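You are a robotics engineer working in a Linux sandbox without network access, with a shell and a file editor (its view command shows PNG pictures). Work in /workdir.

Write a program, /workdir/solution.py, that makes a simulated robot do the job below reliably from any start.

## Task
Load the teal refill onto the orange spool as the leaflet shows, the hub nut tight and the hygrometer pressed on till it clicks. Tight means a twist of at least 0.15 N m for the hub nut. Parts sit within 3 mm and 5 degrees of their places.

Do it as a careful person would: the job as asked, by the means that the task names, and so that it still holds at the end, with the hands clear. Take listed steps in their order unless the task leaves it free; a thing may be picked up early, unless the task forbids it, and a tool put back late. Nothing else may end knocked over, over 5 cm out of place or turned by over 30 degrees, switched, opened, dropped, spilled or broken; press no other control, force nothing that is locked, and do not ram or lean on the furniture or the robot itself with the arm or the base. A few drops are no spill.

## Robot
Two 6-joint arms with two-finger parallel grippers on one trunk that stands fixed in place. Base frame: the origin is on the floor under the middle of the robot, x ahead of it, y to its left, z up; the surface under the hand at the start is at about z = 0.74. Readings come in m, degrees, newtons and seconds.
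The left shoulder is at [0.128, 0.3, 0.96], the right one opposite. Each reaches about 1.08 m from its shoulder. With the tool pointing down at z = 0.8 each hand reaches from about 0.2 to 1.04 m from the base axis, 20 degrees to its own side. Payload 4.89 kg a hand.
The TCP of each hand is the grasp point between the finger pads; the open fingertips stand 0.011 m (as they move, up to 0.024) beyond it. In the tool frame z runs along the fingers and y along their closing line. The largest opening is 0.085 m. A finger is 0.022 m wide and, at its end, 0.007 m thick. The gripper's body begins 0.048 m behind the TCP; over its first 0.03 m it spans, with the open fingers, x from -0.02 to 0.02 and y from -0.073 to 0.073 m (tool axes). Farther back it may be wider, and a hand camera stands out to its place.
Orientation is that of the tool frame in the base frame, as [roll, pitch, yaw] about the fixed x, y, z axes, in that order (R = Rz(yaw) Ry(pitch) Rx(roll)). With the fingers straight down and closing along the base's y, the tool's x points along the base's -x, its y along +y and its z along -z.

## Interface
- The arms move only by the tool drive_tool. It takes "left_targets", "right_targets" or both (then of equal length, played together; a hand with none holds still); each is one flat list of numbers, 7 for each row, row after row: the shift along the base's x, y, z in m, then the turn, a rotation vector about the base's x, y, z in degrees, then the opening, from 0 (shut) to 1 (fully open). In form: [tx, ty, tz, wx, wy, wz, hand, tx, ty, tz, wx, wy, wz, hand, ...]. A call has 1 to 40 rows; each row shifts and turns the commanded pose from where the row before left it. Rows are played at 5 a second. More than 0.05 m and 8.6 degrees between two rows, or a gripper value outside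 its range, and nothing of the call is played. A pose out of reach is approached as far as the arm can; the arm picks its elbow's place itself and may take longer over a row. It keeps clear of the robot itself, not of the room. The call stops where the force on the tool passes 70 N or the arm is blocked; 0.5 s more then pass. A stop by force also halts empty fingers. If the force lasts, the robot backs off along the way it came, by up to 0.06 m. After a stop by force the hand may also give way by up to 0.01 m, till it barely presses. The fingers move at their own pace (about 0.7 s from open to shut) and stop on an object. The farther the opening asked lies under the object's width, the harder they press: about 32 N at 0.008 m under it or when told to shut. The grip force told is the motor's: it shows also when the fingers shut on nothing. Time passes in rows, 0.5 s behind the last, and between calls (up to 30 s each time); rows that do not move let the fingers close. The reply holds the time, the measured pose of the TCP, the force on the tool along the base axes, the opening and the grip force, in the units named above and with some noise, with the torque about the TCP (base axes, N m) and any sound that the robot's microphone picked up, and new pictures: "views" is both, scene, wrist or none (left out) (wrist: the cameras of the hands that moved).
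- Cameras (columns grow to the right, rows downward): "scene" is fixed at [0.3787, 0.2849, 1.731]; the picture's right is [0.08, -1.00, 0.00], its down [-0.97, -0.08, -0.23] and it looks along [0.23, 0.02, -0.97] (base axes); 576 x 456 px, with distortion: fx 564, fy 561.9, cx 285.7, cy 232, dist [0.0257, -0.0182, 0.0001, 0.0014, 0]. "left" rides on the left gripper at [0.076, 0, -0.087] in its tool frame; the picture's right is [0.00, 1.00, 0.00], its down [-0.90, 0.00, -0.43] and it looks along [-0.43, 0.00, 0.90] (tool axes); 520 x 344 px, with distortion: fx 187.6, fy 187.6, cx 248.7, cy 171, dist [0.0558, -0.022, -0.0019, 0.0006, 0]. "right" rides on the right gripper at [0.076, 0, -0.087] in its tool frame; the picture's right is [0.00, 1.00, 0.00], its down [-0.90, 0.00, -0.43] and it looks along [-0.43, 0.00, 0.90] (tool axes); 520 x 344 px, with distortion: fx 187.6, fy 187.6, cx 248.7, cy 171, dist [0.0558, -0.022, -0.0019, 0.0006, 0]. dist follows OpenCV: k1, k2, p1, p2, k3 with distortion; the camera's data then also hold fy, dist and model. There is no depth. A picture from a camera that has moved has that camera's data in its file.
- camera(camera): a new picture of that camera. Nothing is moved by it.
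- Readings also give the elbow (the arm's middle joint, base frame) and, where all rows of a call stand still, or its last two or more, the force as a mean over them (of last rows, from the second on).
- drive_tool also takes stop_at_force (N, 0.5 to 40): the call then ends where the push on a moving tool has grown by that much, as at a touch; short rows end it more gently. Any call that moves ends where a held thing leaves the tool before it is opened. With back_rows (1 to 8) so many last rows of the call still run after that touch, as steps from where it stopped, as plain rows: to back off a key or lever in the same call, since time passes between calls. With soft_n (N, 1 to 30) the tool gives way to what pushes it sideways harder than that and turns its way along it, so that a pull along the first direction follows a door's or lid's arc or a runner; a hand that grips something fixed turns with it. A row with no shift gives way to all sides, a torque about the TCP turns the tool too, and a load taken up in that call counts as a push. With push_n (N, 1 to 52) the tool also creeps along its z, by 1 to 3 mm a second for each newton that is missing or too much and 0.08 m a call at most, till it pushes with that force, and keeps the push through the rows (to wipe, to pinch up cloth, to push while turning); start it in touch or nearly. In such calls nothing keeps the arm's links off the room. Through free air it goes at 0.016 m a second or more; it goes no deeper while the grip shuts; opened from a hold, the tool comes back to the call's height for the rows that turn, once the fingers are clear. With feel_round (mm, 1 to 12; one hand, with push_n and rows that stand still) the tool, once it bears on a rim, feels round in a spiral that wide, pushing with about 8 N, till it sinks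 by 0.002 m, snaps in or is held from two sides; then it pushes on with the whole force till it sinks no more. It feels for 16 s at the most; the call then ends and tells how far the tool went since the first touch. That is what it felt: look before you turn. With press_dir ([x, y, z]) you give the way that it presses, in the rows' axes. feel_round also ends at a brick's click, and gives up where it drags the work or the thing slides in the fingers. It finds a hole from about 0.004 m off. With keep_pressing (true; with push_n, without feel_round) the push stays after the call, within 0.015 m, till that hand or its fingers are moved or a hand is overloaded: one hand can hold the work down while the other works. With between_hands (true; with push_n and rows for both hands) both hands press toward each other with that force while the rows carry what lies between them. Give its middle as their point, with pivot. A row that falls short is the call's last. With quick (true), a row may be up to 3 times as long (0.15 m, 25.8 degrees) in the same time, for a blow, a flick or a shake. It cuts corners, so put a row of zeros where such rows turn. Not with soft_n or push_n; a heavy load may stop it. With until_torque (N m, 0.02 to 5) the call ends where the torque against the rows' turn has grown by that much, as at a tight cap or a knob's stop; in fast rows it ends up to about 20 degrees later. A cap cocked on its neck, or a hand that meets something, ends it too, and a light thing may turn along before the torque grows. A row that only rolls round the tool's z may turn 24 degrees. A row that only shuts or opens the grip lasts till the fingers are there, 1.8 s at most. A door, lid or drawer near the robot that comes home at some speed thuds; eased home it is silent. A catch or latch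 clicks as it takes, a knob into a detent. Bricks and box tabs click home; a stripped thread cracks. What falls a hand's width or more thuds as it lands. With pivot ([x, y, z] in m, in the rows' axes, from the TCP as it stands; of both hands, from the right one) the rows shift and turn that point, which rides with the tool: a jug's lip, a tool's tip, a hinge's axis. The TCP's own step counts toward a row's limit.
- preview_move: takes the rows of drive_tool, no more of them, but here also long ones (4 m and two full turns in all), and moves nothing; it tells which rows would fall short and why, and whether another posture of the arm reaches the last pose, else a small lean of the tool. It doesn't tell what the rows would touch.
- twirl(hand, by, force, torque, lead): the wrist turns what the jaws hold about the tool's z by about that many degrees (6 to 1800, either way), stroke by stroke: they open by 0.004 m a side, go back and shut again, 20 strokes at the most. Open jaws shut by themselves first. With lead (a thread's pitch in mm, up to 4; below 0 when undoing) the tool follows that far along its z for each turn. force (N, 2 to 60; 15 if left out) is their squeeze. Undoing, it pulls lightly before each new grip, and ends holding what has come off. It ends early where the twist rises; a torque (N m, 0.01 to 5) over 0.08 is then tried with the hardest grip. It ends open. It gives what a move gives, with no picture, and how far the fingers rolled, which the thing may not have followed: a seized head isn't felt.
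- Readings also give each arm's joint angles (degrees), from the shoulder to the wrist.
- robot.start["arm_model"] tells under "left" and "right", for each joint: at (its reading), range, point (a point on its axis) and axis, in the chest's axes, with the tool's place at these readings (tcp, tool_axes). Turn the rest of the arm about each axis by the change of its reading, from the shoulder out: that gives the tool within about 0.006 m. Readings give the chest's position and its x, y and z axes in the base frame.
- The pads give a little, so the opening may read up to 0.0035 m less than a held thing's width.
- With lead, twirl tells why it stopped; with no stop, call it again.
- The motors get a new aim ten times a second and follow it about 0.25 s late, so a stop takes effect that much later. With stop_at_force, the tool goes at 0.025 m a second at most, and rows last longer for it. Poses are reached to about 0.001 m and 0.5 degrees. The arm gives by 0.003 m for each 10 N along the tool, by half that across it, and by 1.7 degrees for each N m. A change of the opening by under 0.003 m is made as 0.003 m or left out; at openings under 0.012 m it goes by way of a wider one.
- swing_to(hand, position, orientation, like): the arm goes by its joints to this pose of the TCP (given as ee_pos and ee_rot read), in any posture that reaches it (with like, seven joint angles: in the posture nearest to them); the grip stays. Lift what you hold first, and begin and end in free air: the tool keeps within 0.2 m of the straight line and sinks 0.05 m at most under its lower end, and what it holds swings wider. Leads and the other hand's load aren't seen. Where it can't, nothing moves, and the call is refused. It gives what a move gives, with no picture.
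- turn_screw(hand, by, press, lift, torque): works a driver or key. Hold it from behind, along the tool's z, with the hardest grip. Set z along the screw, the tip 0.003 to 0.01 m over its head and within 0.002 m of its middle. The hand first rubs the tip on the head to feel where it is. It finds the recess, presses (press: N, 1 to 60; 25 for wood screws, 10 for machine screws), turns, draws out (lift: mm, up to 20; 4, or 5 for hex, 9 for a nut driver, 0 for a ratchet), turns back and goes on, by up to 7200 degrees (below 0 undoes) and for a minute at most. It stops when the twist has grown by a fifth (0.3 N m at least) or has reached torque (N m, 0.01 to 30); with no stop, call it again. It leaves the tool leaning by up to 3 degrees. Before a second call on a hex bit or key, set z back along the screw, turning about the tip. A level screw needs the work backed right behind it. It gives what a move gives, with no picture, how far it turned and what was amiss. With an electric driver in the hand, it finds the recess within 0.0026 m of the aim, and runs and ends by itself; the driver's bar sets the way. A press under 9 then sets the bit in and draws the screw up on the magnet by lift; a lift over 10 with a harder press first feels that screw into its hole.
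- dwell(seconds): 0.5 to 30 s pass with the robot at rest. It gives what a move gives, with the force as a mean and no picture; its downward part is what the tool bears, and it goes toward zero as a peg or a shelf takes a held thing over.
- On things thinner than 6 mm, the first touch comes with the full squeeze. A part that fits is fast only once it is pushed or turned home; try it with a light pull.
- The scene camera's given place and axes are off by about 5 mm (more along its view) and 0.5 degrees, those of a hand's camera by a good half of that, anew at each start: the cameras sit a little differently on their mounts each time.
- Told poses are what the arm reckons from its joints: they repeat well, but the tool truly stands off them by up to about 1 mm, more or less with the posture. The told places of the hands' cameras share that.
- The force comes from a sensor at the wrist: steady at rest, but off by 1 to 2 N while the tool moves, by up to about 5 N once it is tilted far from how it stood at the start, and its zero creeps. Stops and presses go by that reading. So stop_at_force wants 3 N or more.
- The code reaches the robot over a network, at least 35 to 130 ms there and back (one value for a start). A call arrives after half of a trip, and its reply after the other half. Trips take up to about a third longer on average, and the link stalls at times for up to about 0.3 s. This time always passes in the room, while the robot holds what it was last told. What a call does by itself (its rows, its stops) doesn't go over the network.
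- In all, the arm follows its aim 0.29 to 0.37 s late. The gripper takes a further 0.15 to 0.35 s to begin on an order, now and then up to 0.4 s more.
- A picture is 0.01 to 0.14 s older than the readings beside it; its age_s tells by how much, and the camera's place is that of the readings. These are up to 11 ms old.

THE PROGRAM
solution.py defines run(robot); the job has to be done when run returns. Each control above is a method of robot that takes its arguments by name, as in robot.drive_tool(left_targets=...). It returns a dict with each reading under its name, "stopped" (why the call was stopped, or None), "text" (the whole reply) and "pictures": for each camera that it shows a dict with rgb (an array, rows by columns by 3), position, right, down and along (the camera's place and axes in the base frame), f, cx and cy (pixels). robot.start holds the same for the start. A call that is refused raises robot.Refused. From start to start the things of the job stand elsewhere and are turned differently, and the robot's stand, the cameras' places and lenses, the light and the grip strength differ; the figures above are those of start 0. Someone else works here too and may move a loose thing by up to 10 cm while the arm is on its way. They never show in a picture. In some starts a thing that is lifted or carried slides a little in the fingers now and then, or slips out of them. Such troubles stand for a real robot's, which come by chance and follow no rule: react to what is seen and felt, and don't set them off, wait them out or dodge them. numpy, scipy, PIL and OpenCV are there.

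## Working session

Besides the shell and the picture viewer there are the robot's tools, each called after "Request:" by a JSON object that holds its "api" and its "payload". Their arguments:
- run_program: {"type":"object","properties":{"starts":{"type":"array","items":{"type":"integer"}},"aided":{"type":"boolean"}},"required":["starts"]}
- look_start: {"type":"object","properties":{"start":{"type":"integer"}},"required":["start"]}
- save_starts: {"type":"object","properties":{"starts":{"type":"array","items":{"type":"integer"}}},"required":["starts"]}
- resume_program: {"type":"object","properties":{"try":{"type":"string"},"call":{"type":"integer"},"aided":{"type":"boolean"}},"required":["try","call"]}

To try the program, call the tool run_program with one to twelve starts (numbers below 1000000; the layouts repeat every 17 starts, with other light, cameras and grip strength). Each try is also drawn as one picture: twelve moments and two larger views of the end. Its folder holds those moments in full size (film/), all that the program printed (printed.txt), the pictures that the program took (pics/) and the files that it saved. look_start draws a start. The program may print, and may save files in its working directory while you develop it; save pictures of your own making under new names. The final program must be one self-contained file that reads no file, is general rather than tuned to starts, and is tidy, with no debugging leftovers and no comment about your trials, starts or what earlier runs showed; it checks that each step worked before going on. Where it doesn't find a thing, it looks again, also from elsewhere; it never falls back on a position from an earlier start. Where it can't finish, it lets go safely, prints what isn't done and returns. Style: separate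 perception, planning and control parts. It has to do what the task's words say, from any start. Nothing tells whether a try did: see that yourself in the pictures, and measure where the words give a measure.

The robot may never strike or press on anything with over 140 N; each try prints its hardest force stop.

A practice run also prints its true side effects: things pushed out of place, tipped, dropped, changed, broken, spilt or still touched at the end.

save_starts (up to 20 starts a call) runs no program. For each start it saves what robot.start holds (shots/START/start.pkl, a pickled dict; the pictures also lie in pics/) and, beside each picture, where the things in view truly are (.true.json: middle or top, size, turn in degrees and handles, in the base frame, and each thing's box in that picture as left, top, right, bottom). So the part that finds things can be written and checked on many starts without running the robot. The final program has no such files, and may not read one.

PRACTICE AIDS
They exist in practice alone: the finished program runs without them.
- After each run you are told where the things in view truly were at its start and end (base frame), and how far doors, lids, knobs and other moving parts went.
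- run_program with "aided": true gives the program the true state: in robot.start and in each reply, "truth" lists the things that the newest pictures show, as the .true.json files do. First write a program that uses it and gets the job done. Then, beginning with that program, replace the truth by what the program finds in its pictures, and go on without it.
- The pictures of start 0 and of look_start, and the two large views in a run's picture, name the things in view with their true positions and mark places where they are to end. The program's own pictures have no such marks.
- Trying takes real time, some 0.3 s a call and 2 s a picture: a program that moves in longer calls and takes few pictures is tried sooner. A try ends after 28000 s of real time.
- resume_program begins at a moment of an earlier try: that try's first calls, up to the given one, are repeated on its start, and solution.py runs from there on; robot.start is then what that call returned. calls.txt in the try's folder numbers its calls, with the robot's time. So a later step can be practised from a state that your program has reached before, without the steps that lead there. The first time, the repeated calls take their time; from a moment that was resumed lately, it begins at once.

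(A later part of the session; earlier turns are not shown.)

Request:
{"api": "run_program", "payload": {"starts": [1004,1018,1074,1091,1032,1063,1099,1009,1020,1015,1025,1045]}}

```text
start 1004: the program ran to its end; ended at 437 s after 187 calls; force stops 0; side effects: none; picture: runs/035_start1004/film.png
truly, at the start (base frame, m): lower spool half middle [0.482, 0.237, 0.784], turned -91.0 degrees; filament refill middle [0.423, 0.419, 0.769], turned -103.0 degrees; upper spool half middle [0.625, 0.472, 0.759], turned -91.0 degrees; desiccant pod middle [0.682, 0.266, 0.791], turned -97.0 degrees; hub nut middle [0.621, 0.338, 0.755], turned -91.0 degrees; hygrometer middle [0.629, 0.175, 0.757], turned -105.0 degrees; extruder driver middle [0.57, 0.08, 0.766], turned -90.0 degrees; axis driver middle [0.57, 0.024, 0.766], turned 90.0 degrees; axis driver middle [0.628, 0.08, 0.766], turned 90.0 degrees; extruder driver middle [0.628, 0.024, 0.766], turned -90.0 degrees; axis driver middle [0.686, 0.08, 0.766], turned -90.0 degrees; axis driver middle [0.686, 0.024, 0.766], turned -90.0 degrees; spool board middle [0.549, 0.361, 0.744], turned -91.0 degrees; control board middle [0.576, -0.152, 0.776], turned -90.0 degrees; electronics board middle [0.618, -0.152, 0.749], turned -90.0 degrees
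truly, at the end (base frame, m): lower spool half middle [0.485, 0.24, 0.784], turned -101.0 degrees; filament refill middle [0.485, 0.239, 0.773], turned -119.0 degrees; upper spool half middle [0.485, 0.24, 0.798], turned -172.0 degrees; desiccant pod middle [0.485, 0.241, 0.795], turned -86.0 degrees; hub nut middle [0.485, 0.24, 0.815], turned -153.0 degrees; hygrometer middle [0.485, 0.241, 0.839], turned -100.0 degrees; spool board middle [0.549, 0.361, 0.744], turned -91.0 degrees; extruder driver middle [0.57, 0.08, 0.766], turned -90.0 degrees; computer module middle [0.56, -0.324, 0.765], turned -90.0 degrees; axis driver middle [0.628, 0.08, 0.766], turned 90.0 degrees; control board middle [0.576, -0.152, 0.776], turned -90.0 degrees; radio module middle [0.56, -0.398, 0.763], turned -90.0 degrees; blade fuse middle [0.62, -0.302, 0.761], turned -90.0 degrees; axis driver middle [0.57, 0.024, 0.766], turned 90.0 degrees; blade fuse middle [0.62, -0.357, 0.761], turned -90.0 degrees; axis driver middle [0.686, 0.08, 0.766], turned -90.0 degrees
mount the upper spool half: stopped in row 7 (left hand): the held thing left the tool; the commanded pose is now the measured one
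mount the upper spool half: stopped in row 7 (left hand): the held thing left the tool; the commanded pose is now the measured one
The spool is loaded.

start 1018: the program ran to its end; ended at 335 s after 148 calls; force stops 0; side effects: none; picture: runs/035_start1018/film.png
truly, at the start (base frame, m): lower spool half middle [0.532, 0.269, 0.784], turned -86.0 degrees; filament refill middle [0.507, 0.464, 0.769], turned -110.0 degrees; upper spool half middle [0.727, 0.482, 0.759], turned -90.0 degrees; desiccant pod middle [0.737, 0.168, 0.791], turned 154.0 degrees; hub nut middle [0.725, 0.348, 0.755], turned -90.0 degrees; hygrometer middle [0.776, 0.279, 0.757], turned -59.0 degrees; extruder driver middle [0.57, 0.08, 0.766], turned -90.0 degrees; axis driver middle [0.57, 0.024, 0.766], turned 90.0 degrees; axis driver middle [0.628, 0.08, 0.766], turned 90.0 degrees; extruder driver middle [0.628, 0.024, 0.766], turned -90.0 degrees; axis driver middle [0.686, 0.08, 0.766], turned -90.0 degrees; axis driver middle [0.686, 0.024, 0.766], turned -90.0 degrees; control board middle [0.576, -0.152, 0.776], turned -90.0 degrees; electronics board middle [0.618, -0.152, 0.749], turned -90.0 degrees; fan bridge middle [0.7, -0.152, 0.755], turned -90.0 degrees; control board leaflet middle [0.852, -0.152, 0.873], turned -90.0 degrees
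truly, at the end (base frame, m): lower spool half middle [0.538, 0.266, 0.784], turned -92.0 degrees; filament refill middle [0.539, 0.266, 0.773], turned -145.0 degrees; upper spool half middle [0.539, 0.266, 0.798], turned -20.0 degrees; desiccant pod middle [0.538, 0.266, 0.795], turned 149.0 degrees; hub nut middle [0.538, 0.266, 0.815], turned -149.0 degrees; hygrometer middle [0.538, 0.266, 0.839], turned -64.0 degrees; spool board middle [0.653, 0.37, 0.744], turned -90.0 degrees; extruder driver middle [0.57, 0.08, 0.766], turned -90.0 degrees; axis driver middle [0.628, 0.08, 0.766], turned 90.0 degrees; computer module middle [0.56, -0.324, 0.765], turned -90.0 degrees; axis driver middle [0.686, 0.08, 0.766], turned -90.0 degrees; axis driver middle [0.57, 0.024, 0.766], turned 90.0 degrees; extruder driver middle [0.628, 0.024, 0.766], turned -90.0 degrees; control board middle [0.576, -0.152, 0.776], turned -90.0 degrees; radio module middle [0.56, -0.398, 0.763], turned -90.0 degrees; blade fuse middle [0.62, -0.302, 0.761], turned -90.0 degrees
The spool is loaded.

start 1074: the program ran to its end; ended at 410 s after 182 calls; force stops 0; side effects: none; picture: runs/035_start1074/film.png
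truly, at the start (base frame, m): lower spool half middle [0.425, 0.219, 0.784], turned -2.0 degrees; filament refill middle [0.432, 0.417, 0.769], turned -109.0 degrees; upper spool half middle [0.631, 0.49, 0.759], turned 55.0 degrees; desiccant pod middle [0.656, 0.174, 0.791], turned 2.0 degrees; hub nut middle [0.626, 0.335, 0.755], turned -95.0 degrees; hygrometer middle [0.602, 0.263, 0.757], turned 107.0 degrees; extruder driver middle [0.578, 0.024, 0.766], turned -90.0 degrees; axis driver middle [0.52, 0.024, 0.766], turned 90.0 degrees; axis driver middle [0.578, 0.08, 0.766], turned 90.0 degrees; axis driver middle [0.636, 0.024, 0.766], turned -90.0 degrees; extruder driver middle [0.52, 0.08, 0.766], turned -90.0 degrees; axis driver middle [0.636, 0.08, 0.766], turned -90.0 degrees; control board middle [0.526, -0.152, 0.776], turned -90.0 degrees; electronics board middle [0.568, -0.152, 0.749], turned -90.0 degrees; fan bridge middle [0.65, -0.152, 0.755], turned -90.0 degrees; control board leaflet middle [0.802, -0.152, 0.873], turned -90.0 degrees
truly, at the end (base frame, m): lower spool half middle [0.425, 0.221, 0.784], turned -10.0 degrees; filament refill middle [0.426, 0.221, 0.773], turned -119.0 degrees; upper spool half middle [0.425, 0.221, 0.798], turned -9.0 degrees; desiccant pod middle [0.425, 0.221, 0.795], turned 7.0 degrees; hub nut middle [0.425, 0.221, 0.815], turned -163.0 degrees; hygrometer middle [0.425, 0.221, 0.839], turned 111.0 degrees; spool board middle [0.557, 0.363, 0.744], turned -95.0 degrees; computer module middle [0.51, -0.324, 0.765], turned -90.0 degrees; extruder driver middle [0.52, 0.08, 0.766], turned -90.0 degrees; blade fuse middle [0.57, -0.302, 0.761], turned -90.0 degrees; axis driver middle [0.578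, 0.08, 0.766], turned 90.0 degrees; control board middle [0.526, -0.152, 0.776], turned -90.0 degrees; radio module middle [0.51, -0.398, 0.763], turned -90.0 degrees; blade fuse middle [0.57, -0.357, 0.761], turned -90.0 degrees; axis driver middle [0.52, 0.024, 0.766], turned 90.0 degrees; axis driver middle [0.636, 0.08, 0.766], turned -90.0 degrees
mount the upper spool half: stopped in row 6 (left hand): the held thing left the tool; the commanded pose is now the measured one
mount the hub nut: the hub nut has moved
The spool is loaded.

start 1091: the program ran to its end; ended at 350 s after 146 calls; force stops 0; side effects: none; picture: runs/035_start1091/film.png
truly, at the start (base frame, m): lower spool half middle [0.425, 0.219, 0.784], turned -2.0 degrees; filament refill middle [0.432, 0.417, 0.769], turned -109.0 degrees; upper spool half middle [0.631, 0.49, 0.759], turned 55.0 degrees; desiccant pod middle [0.656, 0.174, 0.791], turned 2.0 degrees; hub nut middle [0.626, 0.335, 0.755], turned -95.0 degrees; hygrometer middle [0.602, 0.263, 0.757], turned 107.0 degrees; extruder driver middle [0.52, 0.08, 0.766], turned -90.0 degrees; axis driver middle [0.52, 0.024, 0.766], turned 90.0 degrees; axis driver middle [0.578, 0.08, 0.766], turned 90.0 degrees; extruder driver middle [0.578, 0.024, 0.766], turned -90.0 degrees; axis driver middle [0.636, 0.08, 0.766], turned -90.0 degrees; axis driver middle [0.636, 0.024, 0.766], turned -90.0 degrees; control board middle [0.526, -0.152, 0.776], turned -90.0 degrees; electronics board middle [0.568, -0.152, 0.749], turned -90.0 degrees; spool board middle [0.557, 0.363, 0.744], turned -95.0 degrees; fan bridge middle [0.65, -0.152, 0.755], turned -90.0 degrees
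truly, at the end (base frame, m): lower spool half middle [0.426, 0.221, 0.784], turned -2.0 degrees; filament refill middle [0.427, 0.221, 0.773], turned -109.0 degrees; upper spool half middle [0.426, 0.221, 0.798], turned -2.0 degrees; desiccant pod middle [0.426, 0.22, 0.795], turned 12.0 degrees; hub nut middle [0.426, 0.221, 0.815], turned -153.0 degrees; hygrometer middle [0.426, 0.22, 0.839], turned 115.0 degrees; spool board middle [0.557, 0.363, 0.744], turned -95.0 degrees; computer module middle [0.51, -0.324, 0.765], turned -90.0 degrees; extruder driver middle [0.52, 0.08, 0.766], turned -90.0 degrees; axis driver middle [0.578, 0.08, 0.766], turned 90.0 degrees; blade fuse middle [0.57, -0.302, 0.761], turned -90.0 degrees; control board middle [0.526, -0.152, 0.776], turned -90.0 degrees; radio module middle [0.51, -0.398, 0.763], turned -90.0 degrees; blade fuse middle [0.57, -0.357, 0.761], turned -90.0 degrees; axis driver middle [0.52, 0.024, 0.766], turned 90.0 degrees; axis driver middle [0.636, 0.08, 0.766], turned -90.0 degrees
The spool is loaded.

start 1032: the program ran to its end; ended at 331 s after 146 calls; force stops 0; side effects: none; picture: runs/035_start1032/film.png
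truly, at the start (base frame, m): lower spool half middle [0.671, 0.223, 0.784], turned -4.0 degrees; filament refill middle [0.659, 0.409, 0.769], turned -93.0 degrees; upper spool half middle [0.829, 0.482, 0.759], turned -90.0 degrees; desiccant pod middle [0.886, 0.192, 0.791], turned -14.0 degrees; hub nut middle [0.827, 0.348, 0.755], turned -90.0 degrees; hygrometer middle [0.861, 0.274, 0.757], turned 37.0 degrees; axis driver middle [0.67, 0.024, 0.766], turned 90.0 degrees; extruder driver middle [0.67, 0.08, 0.766], turned -90.0 degrees; control board middle [0.676, -0.152, 0.776], turned -90.0 degrees; extruder driver middle [0.728, 0.024, 0.766], turned -90.0 degrees; axis driver middle [0.728, 0.08, 0.766], turned 90.0 degrees; electronics board middle [0.718, -0.152, 0.749], turned -90.0 degrees; axis driver middle [0.786, 0.024, 0.766], turned -90.0 degrees; axis driver middle [0.786, 0.08, 0.766], turned -90.0 degrees; fan bridge middle [0.8, -0.152, 0.755], turned -90.0 degrees; computer module middle [0.66, -0.324, 0.765], turned -90.0 degrees
truly, at the end (base frame, m): lower spool half middle [0.675, 0.225, 0.784], turned -5.0 degrees; filament refill middle [0.675, 0.224, 0.773], turned -114.0 degrees; upper spool half middle [0.675, 0.225, 0.798], turned -150.0 degrees; desiccant pod middle [0.676, 0.225, 0.795], turned -17.0 degrees; hub nut middle [0.675, 0.225, 0.815], turned -150.0 degrees; hygrometer middle [0.676, 0.225, 0.839], turned 39.0 degrees; spool board middle [0.756, 0.369, 0.744], turned -90.0 degrees; extruder driver middle [0.67, 0.08, 0.766], turned -90.0 degrees; axis driver middle [0.728, 0.08, 0.766], turned 90.0 degrees; axis driver middle [0.786, 0.08, 0.766], turned -90.0 degrees; axis driver middle [0.67, 0.024,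 0.766], turned 90.0 degrees; extruder driver middle [0.728, 0.024, 0.766], turned -90.0 degrees; axis driver middle [0.786, 0.024, 0.766], turned -90.0 degrees; computer module middle [0.66, -0.324, 0.765], turned -90.0 degrees; spool leaflet middle [1.022, 0.37, 0.873], turned -90.0 degrees; radio module middle [0.66, -0.398, 0.763], turned -90.0 degrees
The spool is loaded.

start 1063: the program ran to its end; ended at 441 s after 190 calls; force stops 0; side effects: none; picture: runs/035_start1063/film.png
truly, at the start (base frame, m): lower spool half middle [0.525, 0.332, 0.784], turned 96.0 degrees; filament refill middle [0.469, 0.51, 0.769], turned -73.0 degrees; upper spool half middle [0.659, 0.577, 0.759], turned -90.0 degrees; desiccant pod middle [0.66, 0.274, 0.791], turned 81.0 degrees; hub nut middle [0.656, 0.443, 0.755], turned -90.0 degrees; hygrometer middle [0.691, 0.358, 0.757], turned 171.0 degrees; axis driver middle [0.52, 0.124, 0.766], turned 90.0 degrees; extruder driver middle [0.578, 0.124, 0.766], turned -90.0 degrees; control board middle [0.526, -0.052, 0.776], turned -90.0 degrees; extruder driver middle [0.52, 0.18, 0.766], turned -90.0 degrees; spool board middle [0.585, 0.465, 0.744], turned -90.0 degrees; axis driver middle [0.578, 0.18, 0.766], turned 90.0 degrees; electronics board middle [0.568, -0.052, 0.749], turned -90.0 degrees; axis driver middle [0.636, 0.124, 0.766], turned -90.0 degrees; axis driver middle [0.636, 0.18, 0.766], turned -90.0 degrees; fan bridge middle [0.65, -0.052, 0.755], turned -90.0 degrees
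truly, at the end (base frame, m): lower spool half middle [0.528, 0.333, 0.784], turned 93.0 degrees; filament refill middle [0.529, 0.332, 0.773], turned -69.0 degrees; upper spool half middle [0.528, 0.333, 0.798], turned -123.0 degrees; desiccant pod middle [0.527, 0.333, 0.795], turned 93.0 degrees; hub nut middle [0.528, 0.333, 0.815], turned -150.0 degrees; hygrometer middle [0.527, 0.333, 0.839], turned 165.0 degrees; spool board middle [0.585, 0.465, 0.744], turned -90.0 degrees; computer module middle [0.51, -0.224, 0.765], turned -90.0 degrees; extruder driver middle [0.52, 0.18, 0.766], turned -90.0 degrees; radio module middle [0.51, -0.298, 0.763], turned -90.0 degrees; axis driver middle [0.578, 0.18, 0.766], turned 90.0 degrees; blade fuse middle [0.57, -0.257, 0.761], turned -90.0 degrees; blade fuse middle [0.57, -0.202, 0.761], turned -90.0 degrees; axis driver middle [0.636, 0.18, 0.766], turned -90.0 degrees; axis driver middle [0.52, 0.124, 0.766], turned 90.0 degrees; blower middle [0.528, -0.397, 0.764], turned -90.0 degrees
mount the upper spool half: the upper spool half has moved
mount the hygrometer: the hygrometer did not find its seat
mount the hygrometer: the hygrometer did not find its seat
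The spool is loaded.

start 1099: the program ran to its end; ended at 418 s after 178 calls; force stops 0; side effects: none; picture: runs/035_start1099/film.png
truly, at the start (base frame, m): lower spool half middle [0.495, 0.263, 0.784], turned -2.0 degrees; filament refill middle [0.494, 0.48, 0.769], turned 7.0 degrees; upper spool half middle [0.677, 0.532, 0.759], turned -90.0 degrees; desiccant pod middle [0.73, 0.299, 0.791], turned -120.0 degrees; hub nut middle [0.675, 0.398, 0.755], turned -90.0 degrees; hygrometer middle [0.673, 0.332, 0.757], turned 83.0 degrees; extruder driver middle [0.578, 0.074, 0.766], turned -90.0 degrees; axis driver middle [0.52, 0.074, 0.766], turned 90.0 degrees; axis driver middle [0.636, 0.074, 0.766], turned -90.0 degrees; axis driver middle [0.578, 0.13, 0.766], turned 90.0 degrees; extruder driver middle [0.52, 0.13, 0.766], turned -90.0 degrees; axis driver middle [0.636, 0.13, 0.766], turned -90.0 degrees; control board middle [0.526, -0.102, 0.776], turned -90.0 degrees; electronics board middle [0.568, -0.102, 0.749], turned -90.0 degrees; fan bridge middle [0.65, -0.102, 0.755], turned -90.0 degrees; control board leaflet middle [0.802, -0.102, 0.873], turned -90.0 degrees
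truly, at the end (base frame, m): lower spool half middle [0.496, 0.259, 0.784], turned -5.0 degrees; filament refill middle [0.495, 0.259, 0.773], turned 13.0 degrees; upper spool half middle [0.496, 0.259, 0.798], turned 175.0 degrees; desiccant pod middle [0.496, 0.259, 0.795], turned -106.0 degrees; hub nut middle [0.496, 0.259, 0.815], turned 160.0 degrees; hygrometer middle [0.496, 0.259, 0.839], turned 81.0 degrees; spool board middle [0.603, 0.42, 0.744], turned -90.0 degrees; computer module middle [0.51, -0.274, 0.765], turned -90.0 degrees; extruder driver middle [0.52, 0.13, 0.766], turned -90.0 degrees; axis driver middle [0.578, 0.13, 0.766], turned 90.0 degrees; radio module middle [0.51, -0.348, 0.763], turned -90.0 degrees; blade fuse middle [0.57, -0.252, 0.761], turned -90.0 degrees; axis driver middle [0.636, 0.13, 0.766], turned -90.0 degrees; blade fuse middle [0.57, -0.307, 0.761], turned -90.0 degrees; axis driver middle [0.52, 0.074, 0.766], turned 90.0 degrees; extruder driver middle [0.578, 0.074, 0.766], turned -90.0 degrees
mount the hub nut: the hub nut has moved
The spool is loaded.

start 1009: the program ran to its end; ended at 335 s after 147 calls; force stops 0; side effects: none; picture: runs/035_start1009/film.png
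truly, at the start (base frame, m): lower spool half middle [0.506, 0.336, 0.784], turned -85.0 degrees; filament refill middle [0.429, 0.494, 0.769], turned -107.0 degrees; upper spool half middle [0.625, 0.585, 0.759], turned -85.0 degrees; desiccant pod middle [0.705, 0.33, 0.791], turned -32.0 degrees; hub nut middle [0.615, 0.452, 0.755], turned -167.0 degrees; hygrometer middle [0.69, 0.415, 0.757], turned -93.0 degrees; extruder driver middle [0.578, 0.124, 0.766], turned -90.0 degrees; axis driver middle [0.52, 0.124, 0.766], turned 90.0 degrees; axis driver middle [0.636, 0.124, 0.766], turned -90.0 degrees; axis driver middle [0.578, 0.18, 0.766], turned 90.0 degrees; extruder driver middle [0.52, 0.18, 0.766], turned -90.0 degrees; axis driver middle [0.636, 0.18, 0.766], turned -90.0 degrees; control board middle [0.526, -0.052, 0.776], turned -90.0 degrees; spool board middle [0.561, 0.467, 0.744], turned -85.0 degrees; electronics board middle [0.568, -0.052, 0.749], turned -90.0 degrees; fan bridge middle [0.65, -0.052, 0.755], turned -90.0 degrees
truly, at the end (base frame, m): lower spool half middle [0.506, 0.336, 0.784], turned -94.0 degrees; filament refill middle [0.506, 0.336, 0.773], turned -112.0 degrees; upper spool half middle [0.507, 0.336, 0.798], turned -129.0 degrees; desiccant pod middle [0.506, 0.336, 0.795], turned -41.0 degrees; hub nut middle [0.506, 0.336, 0.815], turned 133.0 degrees; hygrometer middle [0.506, 0.336, 0.839], turned -97.0 degrees; spool board middle [0.561, 0.467, 0.744], turned -85.0 degrees; extruder driver middle [0.52, 0.18, 0.766], turned -90.0 degrees; computer module middle [0.51, -0.224, 0.765], turned -90.0 degrees; radio module middle [0.51, -0.298, 0.763], turned -90.0 degrees; axis driver middle [0.578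, 0.18, 0.766], turned 90.0 degrees; blade fuse middle [0.57, -0.257, 0.761], turned -90.0 degrees; blade fuse middle [0.57, -0.202, 0.761], turned -90.0 degrees; axis driver middle [0.52, 0.124, 0.766], turned 90.0 degrees; axis driver middle [0.636, 0.18, 0.766], turned -90.0 degrees; blower middle [0.528, -0.397, 0.764], turned -90.0 degrees
The spool is loaded.

start 1020: the program ran to its end; ended at 432 s after 174 calls; force stops 0; side effects: none; picture: runs/035_start1020/film.png
truly, at the start (base frame, m): lower spool half middle [0.586, 0.221, 0.784], turned 91.0 degrees; filament refill middle [0.479, 0.409, 0.767], turned -12.0 degrees; upper spool half middle [0.727, 0.482, 0.759], turned -90.0 degrees; desiccant pod middle [0.779, 0.101, 0.755], turned -179.0 degrees; hub nut middle [0.725, 0.348, 0.755], turned -90.0 degrees; hygrometer middle [0.787, 0.346, 0.757], turned -178.0 degrees; extruder driver middle [0.57, 0.08, 0.766], turned -90.0 degrees; axis driver middle [0.57, 0.024, 0.766], turned 90.0 degrees; axis driver middle [0.628, 0.08, 0.766], turned 90.0 degrees; extruder driver middle [0.628, 0.024, 0.766], turned -90.0 degrees; axis driver middle [0.686, 0.08, 0.766], turned -90.0 degrees; axis driver middle [0.686, 0.024, 0.766], turned -90.0 degrees; spool board middle [0.653, 0.37, 0.744], turned -90.0 degrees; control board middle [0.576, -0.152, 0.776], turned -90.0 degrees; electronics board middle [0.618, -0.152, 0.749], turned -90.0 degrees
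truly, at the end (base frame, m): lower spool half middle [0.59, 0.221, 0.784], turned 86.0 degrees; filament refill middle [0.59, 0.221, 0.773], turned -24.0 degrees; upper spool half middle [0.59, 0.22, 0.798], turned -166.0 degrees; desiccant pod middle [0.59, 0.22, 0.795], turned -101.0 degrees; hub nut middle [0.59, 0.221, 0.815], turned -145.0 degrees; hygrometer middle [0.59, 0.22, 0.839], turned 179.0 degrees; spool board middle [0.653, 0.37, 0.744], turned -90.0 degrees; extruder driver middle [0.57, 0.08, 0.766], turned -90.0 degrees; axis driver middle [0.628, 0.08, 0.766], turned 90.0 degrees; computer module middle [0.56, -0.324, 0.765], turned -90.0 degrees; axis driver middle [0.686, 0.08, 0.766], turned -90.0 degrees; axis driver middle [0.57, 0.024, 0.766], turned 90.0 degrees; extruder driver middle [0.628, 0.024, 0.766], turned -90.0 degrees; control board middle [0.576, -0.152, 0.776], turned -90.0 degrees; radio module middle [0.56, -0.398, 0.763], turned -90.0 degrees; blade fuse middle [0.62, -0.302, 0.761], turned -90.0 degrees
The spool is loaded.

start 1015: the program ran to its end; ended at 427 s after 183 calls; force stops 0; side effects: none; picture: runs/035_start1015/film.png
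truly, at the start (base frame, m): lower spool half middle [0.671, 0.223, 0.784], turned -4.0 degrees; filament refill middle [0.659, 0.409, 0.769], turned -93.0 degrees; upper spool half middle [0.829, 0.482, 0.759], turned -90.0 degrees; desiccant pod middle [0.886, 0.192, 0.791], turned -14.0 degrees; hub nut middle [0.827, 0.348, 0.755], turned -90.0 degrees; hygrometer middle [0.861, 0.274, 0.757], turned 37.0 degrees; axis driver middle [0.67, 0.024, 0.766], turned 90.0 degrees; extruder driver middle [0.67, 0.08, 0.766], turned -90.0 degrees; extruder driver middle [0.728, 0.024, 0.766], turned -90.0 degrees; control board middle [0.676, -0.152, 0.776], turned -90.0 degrees; axis driver middle [0.728, 0.08, 0.766], turned 90.0 degrees; electronics board middle [0.718, -0.152, 0.749], turned -90.0 degrees; axis driver middle [0.786, 0.024, 0.766], turned -90.0 degrees; axis driver middle [0.786, 0.08, 0.766], turned -90.0 degrees; fan bridge middle [0.8, -0.152, 0.755], turned -90.0 degrees; computer module middle [0.66, -0.324, 0.765], turned -90.0 degrees
truly, at the end (base frame, m): lower spool half middle [0.668, 0.222, 0.784], turned -5.0 degrees; filament refill middle [0.668, 0.222, 0.773], turned -113.0 degrees; upper spool half middle [0.668, 0.222, 0.798], turned 175.0 degrees; desiccant pod middle [0.668, 0.222, 0.795], turned -11.0 degrees; hub nut middle [0.668, 0.222, 0.815], turned -153.0 degrees; hygrometer middle [0.668, 0.222, 0.839], turned 37.0 degrees; spool board middle [0.756, 0.369, 0.744], turned -90.0 degrees; extruder driver middle [0.67, 0.08, 0.766], turned -90.0 degrees; axis driver middle [0.728, 0.08, 0.766], turned 90.0 degrees; axis driver middle [0.786, 0.08, 0.766], turned -90.0 degrees; axis driver middle [0.67, 0.024, 0.766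], turned 90.0 degrees; extruder driver middle [0.728, 0.024, 0.766], turned -90.0 degrees; axis driver middle [0.786, 0.024, 0.766], turned -90.0 degrees; computer module middle [0.66, -0.324, 0.765], turned -90.0 degrees; spool leaflet middle [1.022, 0.37, 0.873], turned -90.0 degrees; radio module middle [0.66, -0.398, 0.763], turned -90.0 degrees
mount the hub nut: the hub nut has moved
The spool is loaded.

start 1025: the program ran to its end; ended at 339 s after 145 calls; force stops 0; side effects: none; picture: runs/035_start1025/film.png
truly, at the start (base frame, m): lower spool half middle [0.526, 0.295, 0.784], turned -90.0 degrees; filament refill middle [0.455, 0.467, 0.769], turned 48.0 degrees; upper spool half middle [0.665, 0.533, 0.759], turned -90.0 degrees; desiccant pod middle [0.682, 0.29, 0.791], turned -175.0 degrees; hub nut middle [0.705, 0.376, 0.755], turned -78.0 degrees; hygrometer middle [0.594, 0.419, 0.757], turned -178.0 degrees; extruder driver middle [0.578, 0.074, 0.766], turned -90.0 degrees; axis driver middle [0.52, 0.074, 0.766], turned 90.0 degrees; axis driver middle [0.636, 0.074, 0.766], turned -90.0 degrees; axis driver middle [0.578, 0.13, 0.766], turned 90.0 degrees; extruder driver middle [0.52, 0.13, 0.766], turned -90.0 degrees; axis driver middle [0.636, 0.13, 0.766], turned -90.0 degrees; control board middle [0.526, -0.102, 0.776], turned -90.0 degrees; electronics board middle [0.568, -0.102, 0.749], turned -90.0 degrees; fan bridge middle [0.65, -0.102, 0.755], turned -90.0 degrees; control board leaflet middle [0.802, -0.102, 0.873], turned -90.0 degrees
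truly, at the end (base frame, m): lower spool half middle [0.53, 0.295, 0.784], turned -93.0 degrees; filament refill middle [0.53, 0.295, 0.773], turned 50.0 degrees; upper spool half middle [0.531, 0.295, 0.798], turned -165.0 degrees; desiccant pod middle [0.531, 0.295, 0.795], turned -179.0 degrees; hub nut middle [0.53, 0.295, 0.815], turned -154.0 degrees; hygrometer middle [0.531, 0.295, 0.839], turned 174.0 degrees; spool board middle [0.592, 0.42, 0.744], turned -90.0 degrees; computer module middle [0.51, -0.274, 0.765], turned -90.0 degrees; extruder driver middle [0.52, 0.13, 0.766], turned -90.0 degrees; axis driver middle [0.578, 0.13, 0.766], turned 90.0 degrees; radio module middle [0.51, -0.348, 0.763], turned -90.0 degrees; blade fuse middle [0.57, -0.252, 0.761], turned -90.0 degrees; blade fuse middle [0.57, -0.307, 0.761], turned -90.0 degrees; axis driver middle [0.636, 0.13, 0.766], turned -90.0 degrees; axis driver middle [0.52, 0.074, 0.766], turned 90.0 degrees; control board middle [0.526, -0.102, 0.776], turned -90.0 degrees
The spool is loaded.

start 1045: the program ran to its end; ended at 426 s after 172 calls; force stops 0; side effects: none; picture: runs/035_start1045/film.png
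truly, at the start (base frame, m): lower spool half middle [0.585, 0.244, 0.784], turned -92.0 degrees; filament refill middle [0.514, 0.419, 0.769], turned 46.0 degrees; upper spool half middle [0.732, 0.477, 0.759], turned -92.0 degrees; desiccant pod middle [0.791, 0.098, 0.757], turned 0.0 degrees; hub nut middle [0.752, 0.347, 0.755], turned -155.0 degrees; hygrometer middle [0.706, 0.244, 0.757], turned -163.0 degrees; extruder driver middle [0.57, 0.08, 0.766], turned -90.0 degrees; axis driver middle [0.57, 0.024, 0.766], turned 90.0 degrees; axis driver middle [0.628, 0.08, 0.766], turned 90.0 degrees; extruder driver middle [0.628, 0.024, 0.766], turned -90.0 degrees; axis driver middle [0.686, 0.08, 0.766], turned -90.0 degrees; axis driver middle [0.686, 0.024, 0.766], turned -90.0 degrees; control board middle [0.576, -0.152, 0.776], turned -90.0 degrees; electronics board middle [0.618, -0.152, 0.749], turned -90.0 degrees; fan bridge middle [0.7, -0.152, 0.755], turned -90.0 degrees; control board leaflet middle [0.852, -0.152, 0.873], turned -90.0 degrees
truly, at the end (base frame, m): lower spool half middle [0.586, 0.246, 0.784], turned -101.0 degrees; filament refill middle [0.586, 0.245, 0.773], turned 42.0 degrees; upper spool half middle [0.586, 0.246, 0.798], turned -30.0 degrees; desiccant pod middle [0.586, 0.246, 0.795], turned 88.0 degrees; hub nut middle [0.586, 0.246, 0.815], turned 140.0 degrees; hygrometer middle [0.586, 0.246, 0.839], turned -162.0 degrees; spool board middle [0.655, 0.367, 0.744], turned -92.0 degrees; extruder driver middle [0.57, 0.08, 0.766], turned -90.0 degrees; axis driver middle [0.628, 0.08, 0.766], turned 90.0 degrees; computer module middle [0.56, -0.324, 0.765], turned -90.0 degrees; axis driver middle [0.686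, 0.08, 0.766], turned -90.0 degrees; axis driver middle [0.57, 0.024, 0.766], turned 90.0 degrees; extruder driver middle [0.628, 0.024, 0.766], turned -90.0 degrees; control board middle [0.576, -0.152, 0.776], turned -90.0 degrees; radio module middle [0.56, -0.398, 0.763], turned -90.0 degrees; blade fuse middle [0.62, -0.302, 0.761], turned -90.0 degrees
The spool is loaded.
```

```bash
cd /workdir; for d in runs/035_*; do echo $d $(grep '^stroke' $d/trace.txt | tail -2 | awk '{print $2,$4}'); done; grep -n "" runs/035_start1063/trace.txt | sed -n '/seated desiccant/,$p' | cut -c1-190
```

```text
runs/035_start1004 -105 T0.12 -7 T0.40
runs/035_start1009 -103 T0.12 -9 T0.30
runs/035_start1015 -39 T0.12 -4 T0.40
runs/035_start1018 -100 T0.12 -6 T0.40
runs/035_start1020 -97 T0.12 -4 T0.40
runs/035_start1025 -98 T0.12 -5 T0.40
runs/035_start1032 -100 T0.12 -5 T0.40
runs/035_start1045 -104 T0.12 -8 T0.37
runs/035_start1063 -98 T0.12 -5 T0.40
runs/035_start1074 -103 T0.12 -9 T0.39
runs/035_start1091 -101 T0.12 -6 T0.40
runs/035_start1099 -9 T0.21 -9 T0.31
149:[41] seated desiccant pod q0.64 n53 c[0.5275 0.3329 0.7947] tilt 0.0 yaw -3 vs exp [-0.4  0.3 -0.3] 0.0
150:    311.0 l [0.7184, 0.3706, 0.8771] y25 l0.1 F [-0.5, -0.3, -0.4] T 0.0 w 0.0852 0.0 
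151:    314.1 l [0.7181, 0.3455, 0.8769] y-25 l0.0 F [-0.2, -0.2, 0.2] T -0.01 w 0.0852 0.0 
152:[43] locate hygrometer q0.81 n184 c[0.6913 0.3578 0.7569] tilt 0.0 yaw -9
153:grasp [0.6913 0.3578 0.7746] y1 l0 o0.063 c0.00
154:    317.8 l [0.6915, 0.3578, 0.82] y1 l0.4 F [-0.7, -0.1, 0.1] T 0.01 w 0.0633 0.1 
155:    321.0 l [0.6913, 0.3575, 0.774] y1 l0.1 F [0.1, -0.3, 0.4] T 0.01 w 0.0633 0.0 {'stop_at_force': 4.0}
156:    323.4 l [0.6913, 0.3575, 0.7741] y1 l0.1 F [0.0, -0.5, -0.1] T -0.01 w 0.0387 38.8 
157:    325.5 l [0.6912, 0.3576, 0.7942] y1 l0.1 F [-0.2, -0.3, -0.3] T -0.02 w 0.0387 38.3 
158:    329.1 l [0.5342, 0.3828, 0.8992] y-8 l0.2 F [0.1, -0.4, -0.3] T -0.01 w 0.0387 38.8 
159:[45] held hygrometer q0.59 n112 c[0.5348 0.3823 0.8822] tilt 0.1 yaw -17 vs exp [ 0.5 -0.1  0. ] 0.0 firm/slid 0.59/0.65
160:[45] spool lower spool half q0.51 n315 c[0.5283 0.3326 0.7845] tilt 0.0 yaw -17
161:release [0.5271 0.3329 0.856 ] y-7 l0 o0.059 c0.00
162:    331.8 l [0.5267, 0.3333, 0.8705] y-7 l0.2 F [0.0, -0.1, 0.0] T 0.01 w 0.0384 36.4 
163:[46] held hygrometer q0.61 n98 c[0.5256 0.3335 0.8525] tilt 3.1 yaw -18 vs exp [-1.9  0.5 -0.7] 3.2 firm/slid 0.46/0.61
164:[46] spool lower spool half q0.57 n632 c[0.5279 0.3327 0.7845] tilt 0.0 yaw -17
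165:release [0.5276 0.3324 0.8568] y-7 l3 o0.059 c0.00
166:    334.1 l [0.5278, 0.3321, 0.8708] y-6 l3.4 F [-0.2, 0.0, 0.0] T 0.01 w 0.0384 35.7 
167:    336.5 l [0.5275, 0.3326, 0.8608] y-7 l3.2 F [-0.6, 0.5, 1.7] T 0.01 w 0.0384 36.0 {'stop_at_force': 8.0} TOUCH
168:lower 4.0 
169:    353.8 l [0.5279, 0.3325, 0.8603] y-7 l2.9 F [-1.3, 0.2, 7.9] T 0.01 w 0.0384 36.0 {'push_n': 8.0, 'feel_round': 4} the left tool went since the first touch: [0.0004, 0.0001, -0.0001]
170:lower 3.5 
171:    356.6 l [0.5279, 0.3327, 0.8965] y-7 l3.0 F [-0.2, 0.1, -0.1] T 0.0 w 0.0384 36.8 {'stop_at_force': 15.0}
172:    358.5 l [0.5339, 0.3818, 0.9009] y-6 l3.4 F [-0.3, -0.2, 0.0] T 0.0 w 0.0384 36.4 
173:[47] held hygrometer q0.62 n109 c[0.5335 0.382  0.8828] tilt 0.2 yaw -17 vs exp [ 0.1 -0.  -0. ] 0.1 firm/slid 0.62/0.64
174:[47] spool lower spool half q0.58 n326 c[0.5286 0.3322 0.7845] tilt 0.0 yaw -16
175:release [0.5283 0.3319 0.8568] y-5 l3 o0.059 c0.00
176:    361.1 l [0.5279, 0.3317, 0.871] y-5 l3.5 F [0.0, 0.1, 0.1] T 0.02 w 0.0384 36.1 
177:[48] held hygrometer q0.60 n93 c[0.5277 0.332  0.853 ] tilt 0.2 yaw -16 vs exp [ 0.  0. -0.] 0.1 firm/slid 0.60/0.61
178:[48] spool lower spool half q0.59 n646 c[0.5281 0.332  0.7845] tilt 0.0 yaw -16
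179:release [0.5277 0.3319 0.8568] y-5 l3 o0.059 c0.00
180:    363.2 l [0.5279, 0.3318, 0.871] y-5 l3.2 F [-0.1, 0.1, 0.3] T 0.01 w 0.0384 36.3 
181:    365.7 l [0.5278, 0.3325, 0.8608] y-5 l3.5 F [-0.1, 0.1, 1.3] T 0.0 w 0.0384 36.0 {'stop_at_force': 8.0} TOUCH
182:lower 4.0 
183:    383.0 l [0.5282, 0.3321, 0.86] y-6 l3.2 F [-3.1, 0.8, 7.9] T 0.0 w 0.0384 36.1 {'push_n': 8.0, 'feel_round': 4} the left tool went since the first touch: [0.0004, -0.0002, -0.0002]
184:lower 3.2 
185:    385.9 l [0.5281, 0.3313, 0.8962] y-5 l3.5 F [0.1, -0.3, -0.1] T 0.01 w 0.0384 36.4 {'stop_at_force': 15.0}
186:release [0.5953 0.4604 0.7748] y-9 l3 o0.059 c0.01
187:    389.3 l [0.5959, 0.4608, 0.8006] y-9 l3.2 F [-0.2, 0.0, 0.3] T 0.0 w 0.0384 36.8 
188:[49] held hygrometer q0.62 n110 c[0.5956 0.4609 0.7827] tilt 0.4 yaw -20 vs exp [-0.1 -0.   0. ] 0.1 firm/slid 0.62/0.62
189:release [0.5953 0.4604 0.7748] y-9 l3 o0.059 c0.00
190:    390.9 l [0.595, 0.46, 0.7897] y-10 l3.5 F [0.0, 0.2, 0.2] T 0.01 w 0.0384 36.3 
191:    393.2 l [0.5951, 0.4598, 0.7775] y-10 l3.5 F [-0.2, -0.1, 1.2] T 0.02 w 0.0384 36.7 {'stop_at_force': 4.0} TOUCH
192:    394.7 l [0.5951, 0.4598, 0.7775] y-10 l3.5 F [0.0, 0.0, 0.3] T 0.01 w 0.0591 0.0 
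193:    397.1 l [0.595, 0.46, 0.8079] y-10 l3.5 F [0.0, 0.1, -0.2] T -0.01 w 0.0591 0.1 {'stop_at_force': 10.0}
194:    399.4 l [0.6223, 0.4482, 0.8768] y-25 l0.1 F [-0.3, -0.4, -0.2] T -0.02 w 0.0852 0.0 
195:    402.5 l [0.6221, 0.4733, 0.8772] y25 l0.0 F [-0.4, -0.6, 0.0] T -0.01 w 0.0852 0.1 
196:[51] locate hygrometer q0.79 n183 c[0.5962 0.4596 0.7569] tilt 0.0 yaw -20
197:grasp [0.5962 0.4596 0.7746] y0 l0 o0.063 c0.00
198:    406.4 l [0.5963, 0.4595, 0.8194] y1 l0.1 F [-0.3, -0.4, 0.5] T 0.0 w 0.0633 0.0 
199:    409.6 l [0.5967, 0.4595, 0.7749] y1 l0.1 F [-0.2, -0.3, 0.8] T 0.01 w 0.0633 0.1 {'stop_at_force': 4.0}
200:    411.1 l [0.5967, 0.4595, 0.7749] y1 l0.1 F [-0.3, -0.1, 0.8] T 0.01 w 0.0387 39.0 
201:    413.3 l [0.5963, 0.4595, 0.7949] y1 l0.1 F [-0.3, 0.0, -0.2] T -0.01 w 0.0387 38.5 
202:    416.4 l [0.5233, 0.3824, 0.9013] y4 l0.4 F [0.1, -0.2, 0.3] T 0.0 w 0.0387 38.5 
203:[53] held hygrometer q0.65 n115 c[0.5236 0.3822 0.8832] tilt 0.4 yaw -16 vs exp [0.6 0.  0. ] 0.0 firm/slid 0.65/0.71
204:[53] spool lower spool half q0.59 n313 c[0.5285 0.3321 0.7845] tilt 0.0 yaw -15
205:release [0.5268 0.3325 0.8568] y6 l0 o0.059 c0.00
206:    419.1 l [0.5271, 0.3323, 0.8703] y6 l0.3 F [-0.5, -0.5, 0.5] T 0.0 w 0.0387 38.9 
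207:[54] held hygrometer q0.66 n95 c[0.5275 0.3321 0.8524] tilt 0.3 yaw -15 vs exp [ 0.1  0.  -0. ] 0.0 firm/slid 0.66/0.67
208:[54] spool lower spool half q0.61 n624 c[0.5281 0.3322 0.7845] tilt 0.0 yaw -15
209:release [0.5265 0.3326 0.8568] y6 l0 o0.059 c0.00
210:    421.1 l [0.5264, 0.3328, 0.8707] y6 l0.3 F [-0.3, -0.3, 0.4] T 0.0 w 0.0387 38.4 
211:    423.8 l [0.5275, 0.3331, 0.8579] y5 l0.2 F [-0.3, -0.3, 2.5] T 0.01 w 0.0387 38.6 {'stop_at_force': 8.0} TOUCH
212:lower 1.1 
213:    427.3 l [0.5283, 0.3329, 0.8549] y5 l0.5 F [-2.1, -0.4, 24.4] T 0.0 w 0.0387 39.3 {'stop_at_force': 24.0} heard: snap
214:    428.2 l [0.5279, 0.3328, 0.8553] y5 l0.4 F [0.9, -0.3, 2.7] T 0.0 w 0.0387 39.1 
215:    429.7 l [0.5268, 0.3333, 0.8536] y5 l0.5 F [-0.2, -0.2, 0.4] T 0.01 w 0.0588 0.1 
216:    432.1 l [0.5266, 0.3329, 0.8839] y5 l0.5 F [-0.4, -0.2, 0.0] T 0.0 w 0.0588 0.1 {'stop_at_force': 10.0}
217:    434.6 l [0.5544, 0.3455, 0.9269] y25 l0.0 F [-0.3, -0.6, 0.1] T -0.03 w 0.0852 0.1 
218:    437.7 l [0.5532, 0.3197, 0.9269] y-25 l0.1 F [-0.3, 0.4, 0.3] T -0.01 w 0.0852 0.0 
219:[56] seated hygrometer q0.81 n123 c[0.5274 0.3323 0.8387] tilt 0.0 yaw -15 vs exp [ 0.5 -0.3 -0.1] 0.0
220:    440.7 l [0.485, 0.3757, 1.0496] y-0 l0.2 F [-0.1, -0.8, -0.2] T -0.01 w 0.0852 0.0 
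```

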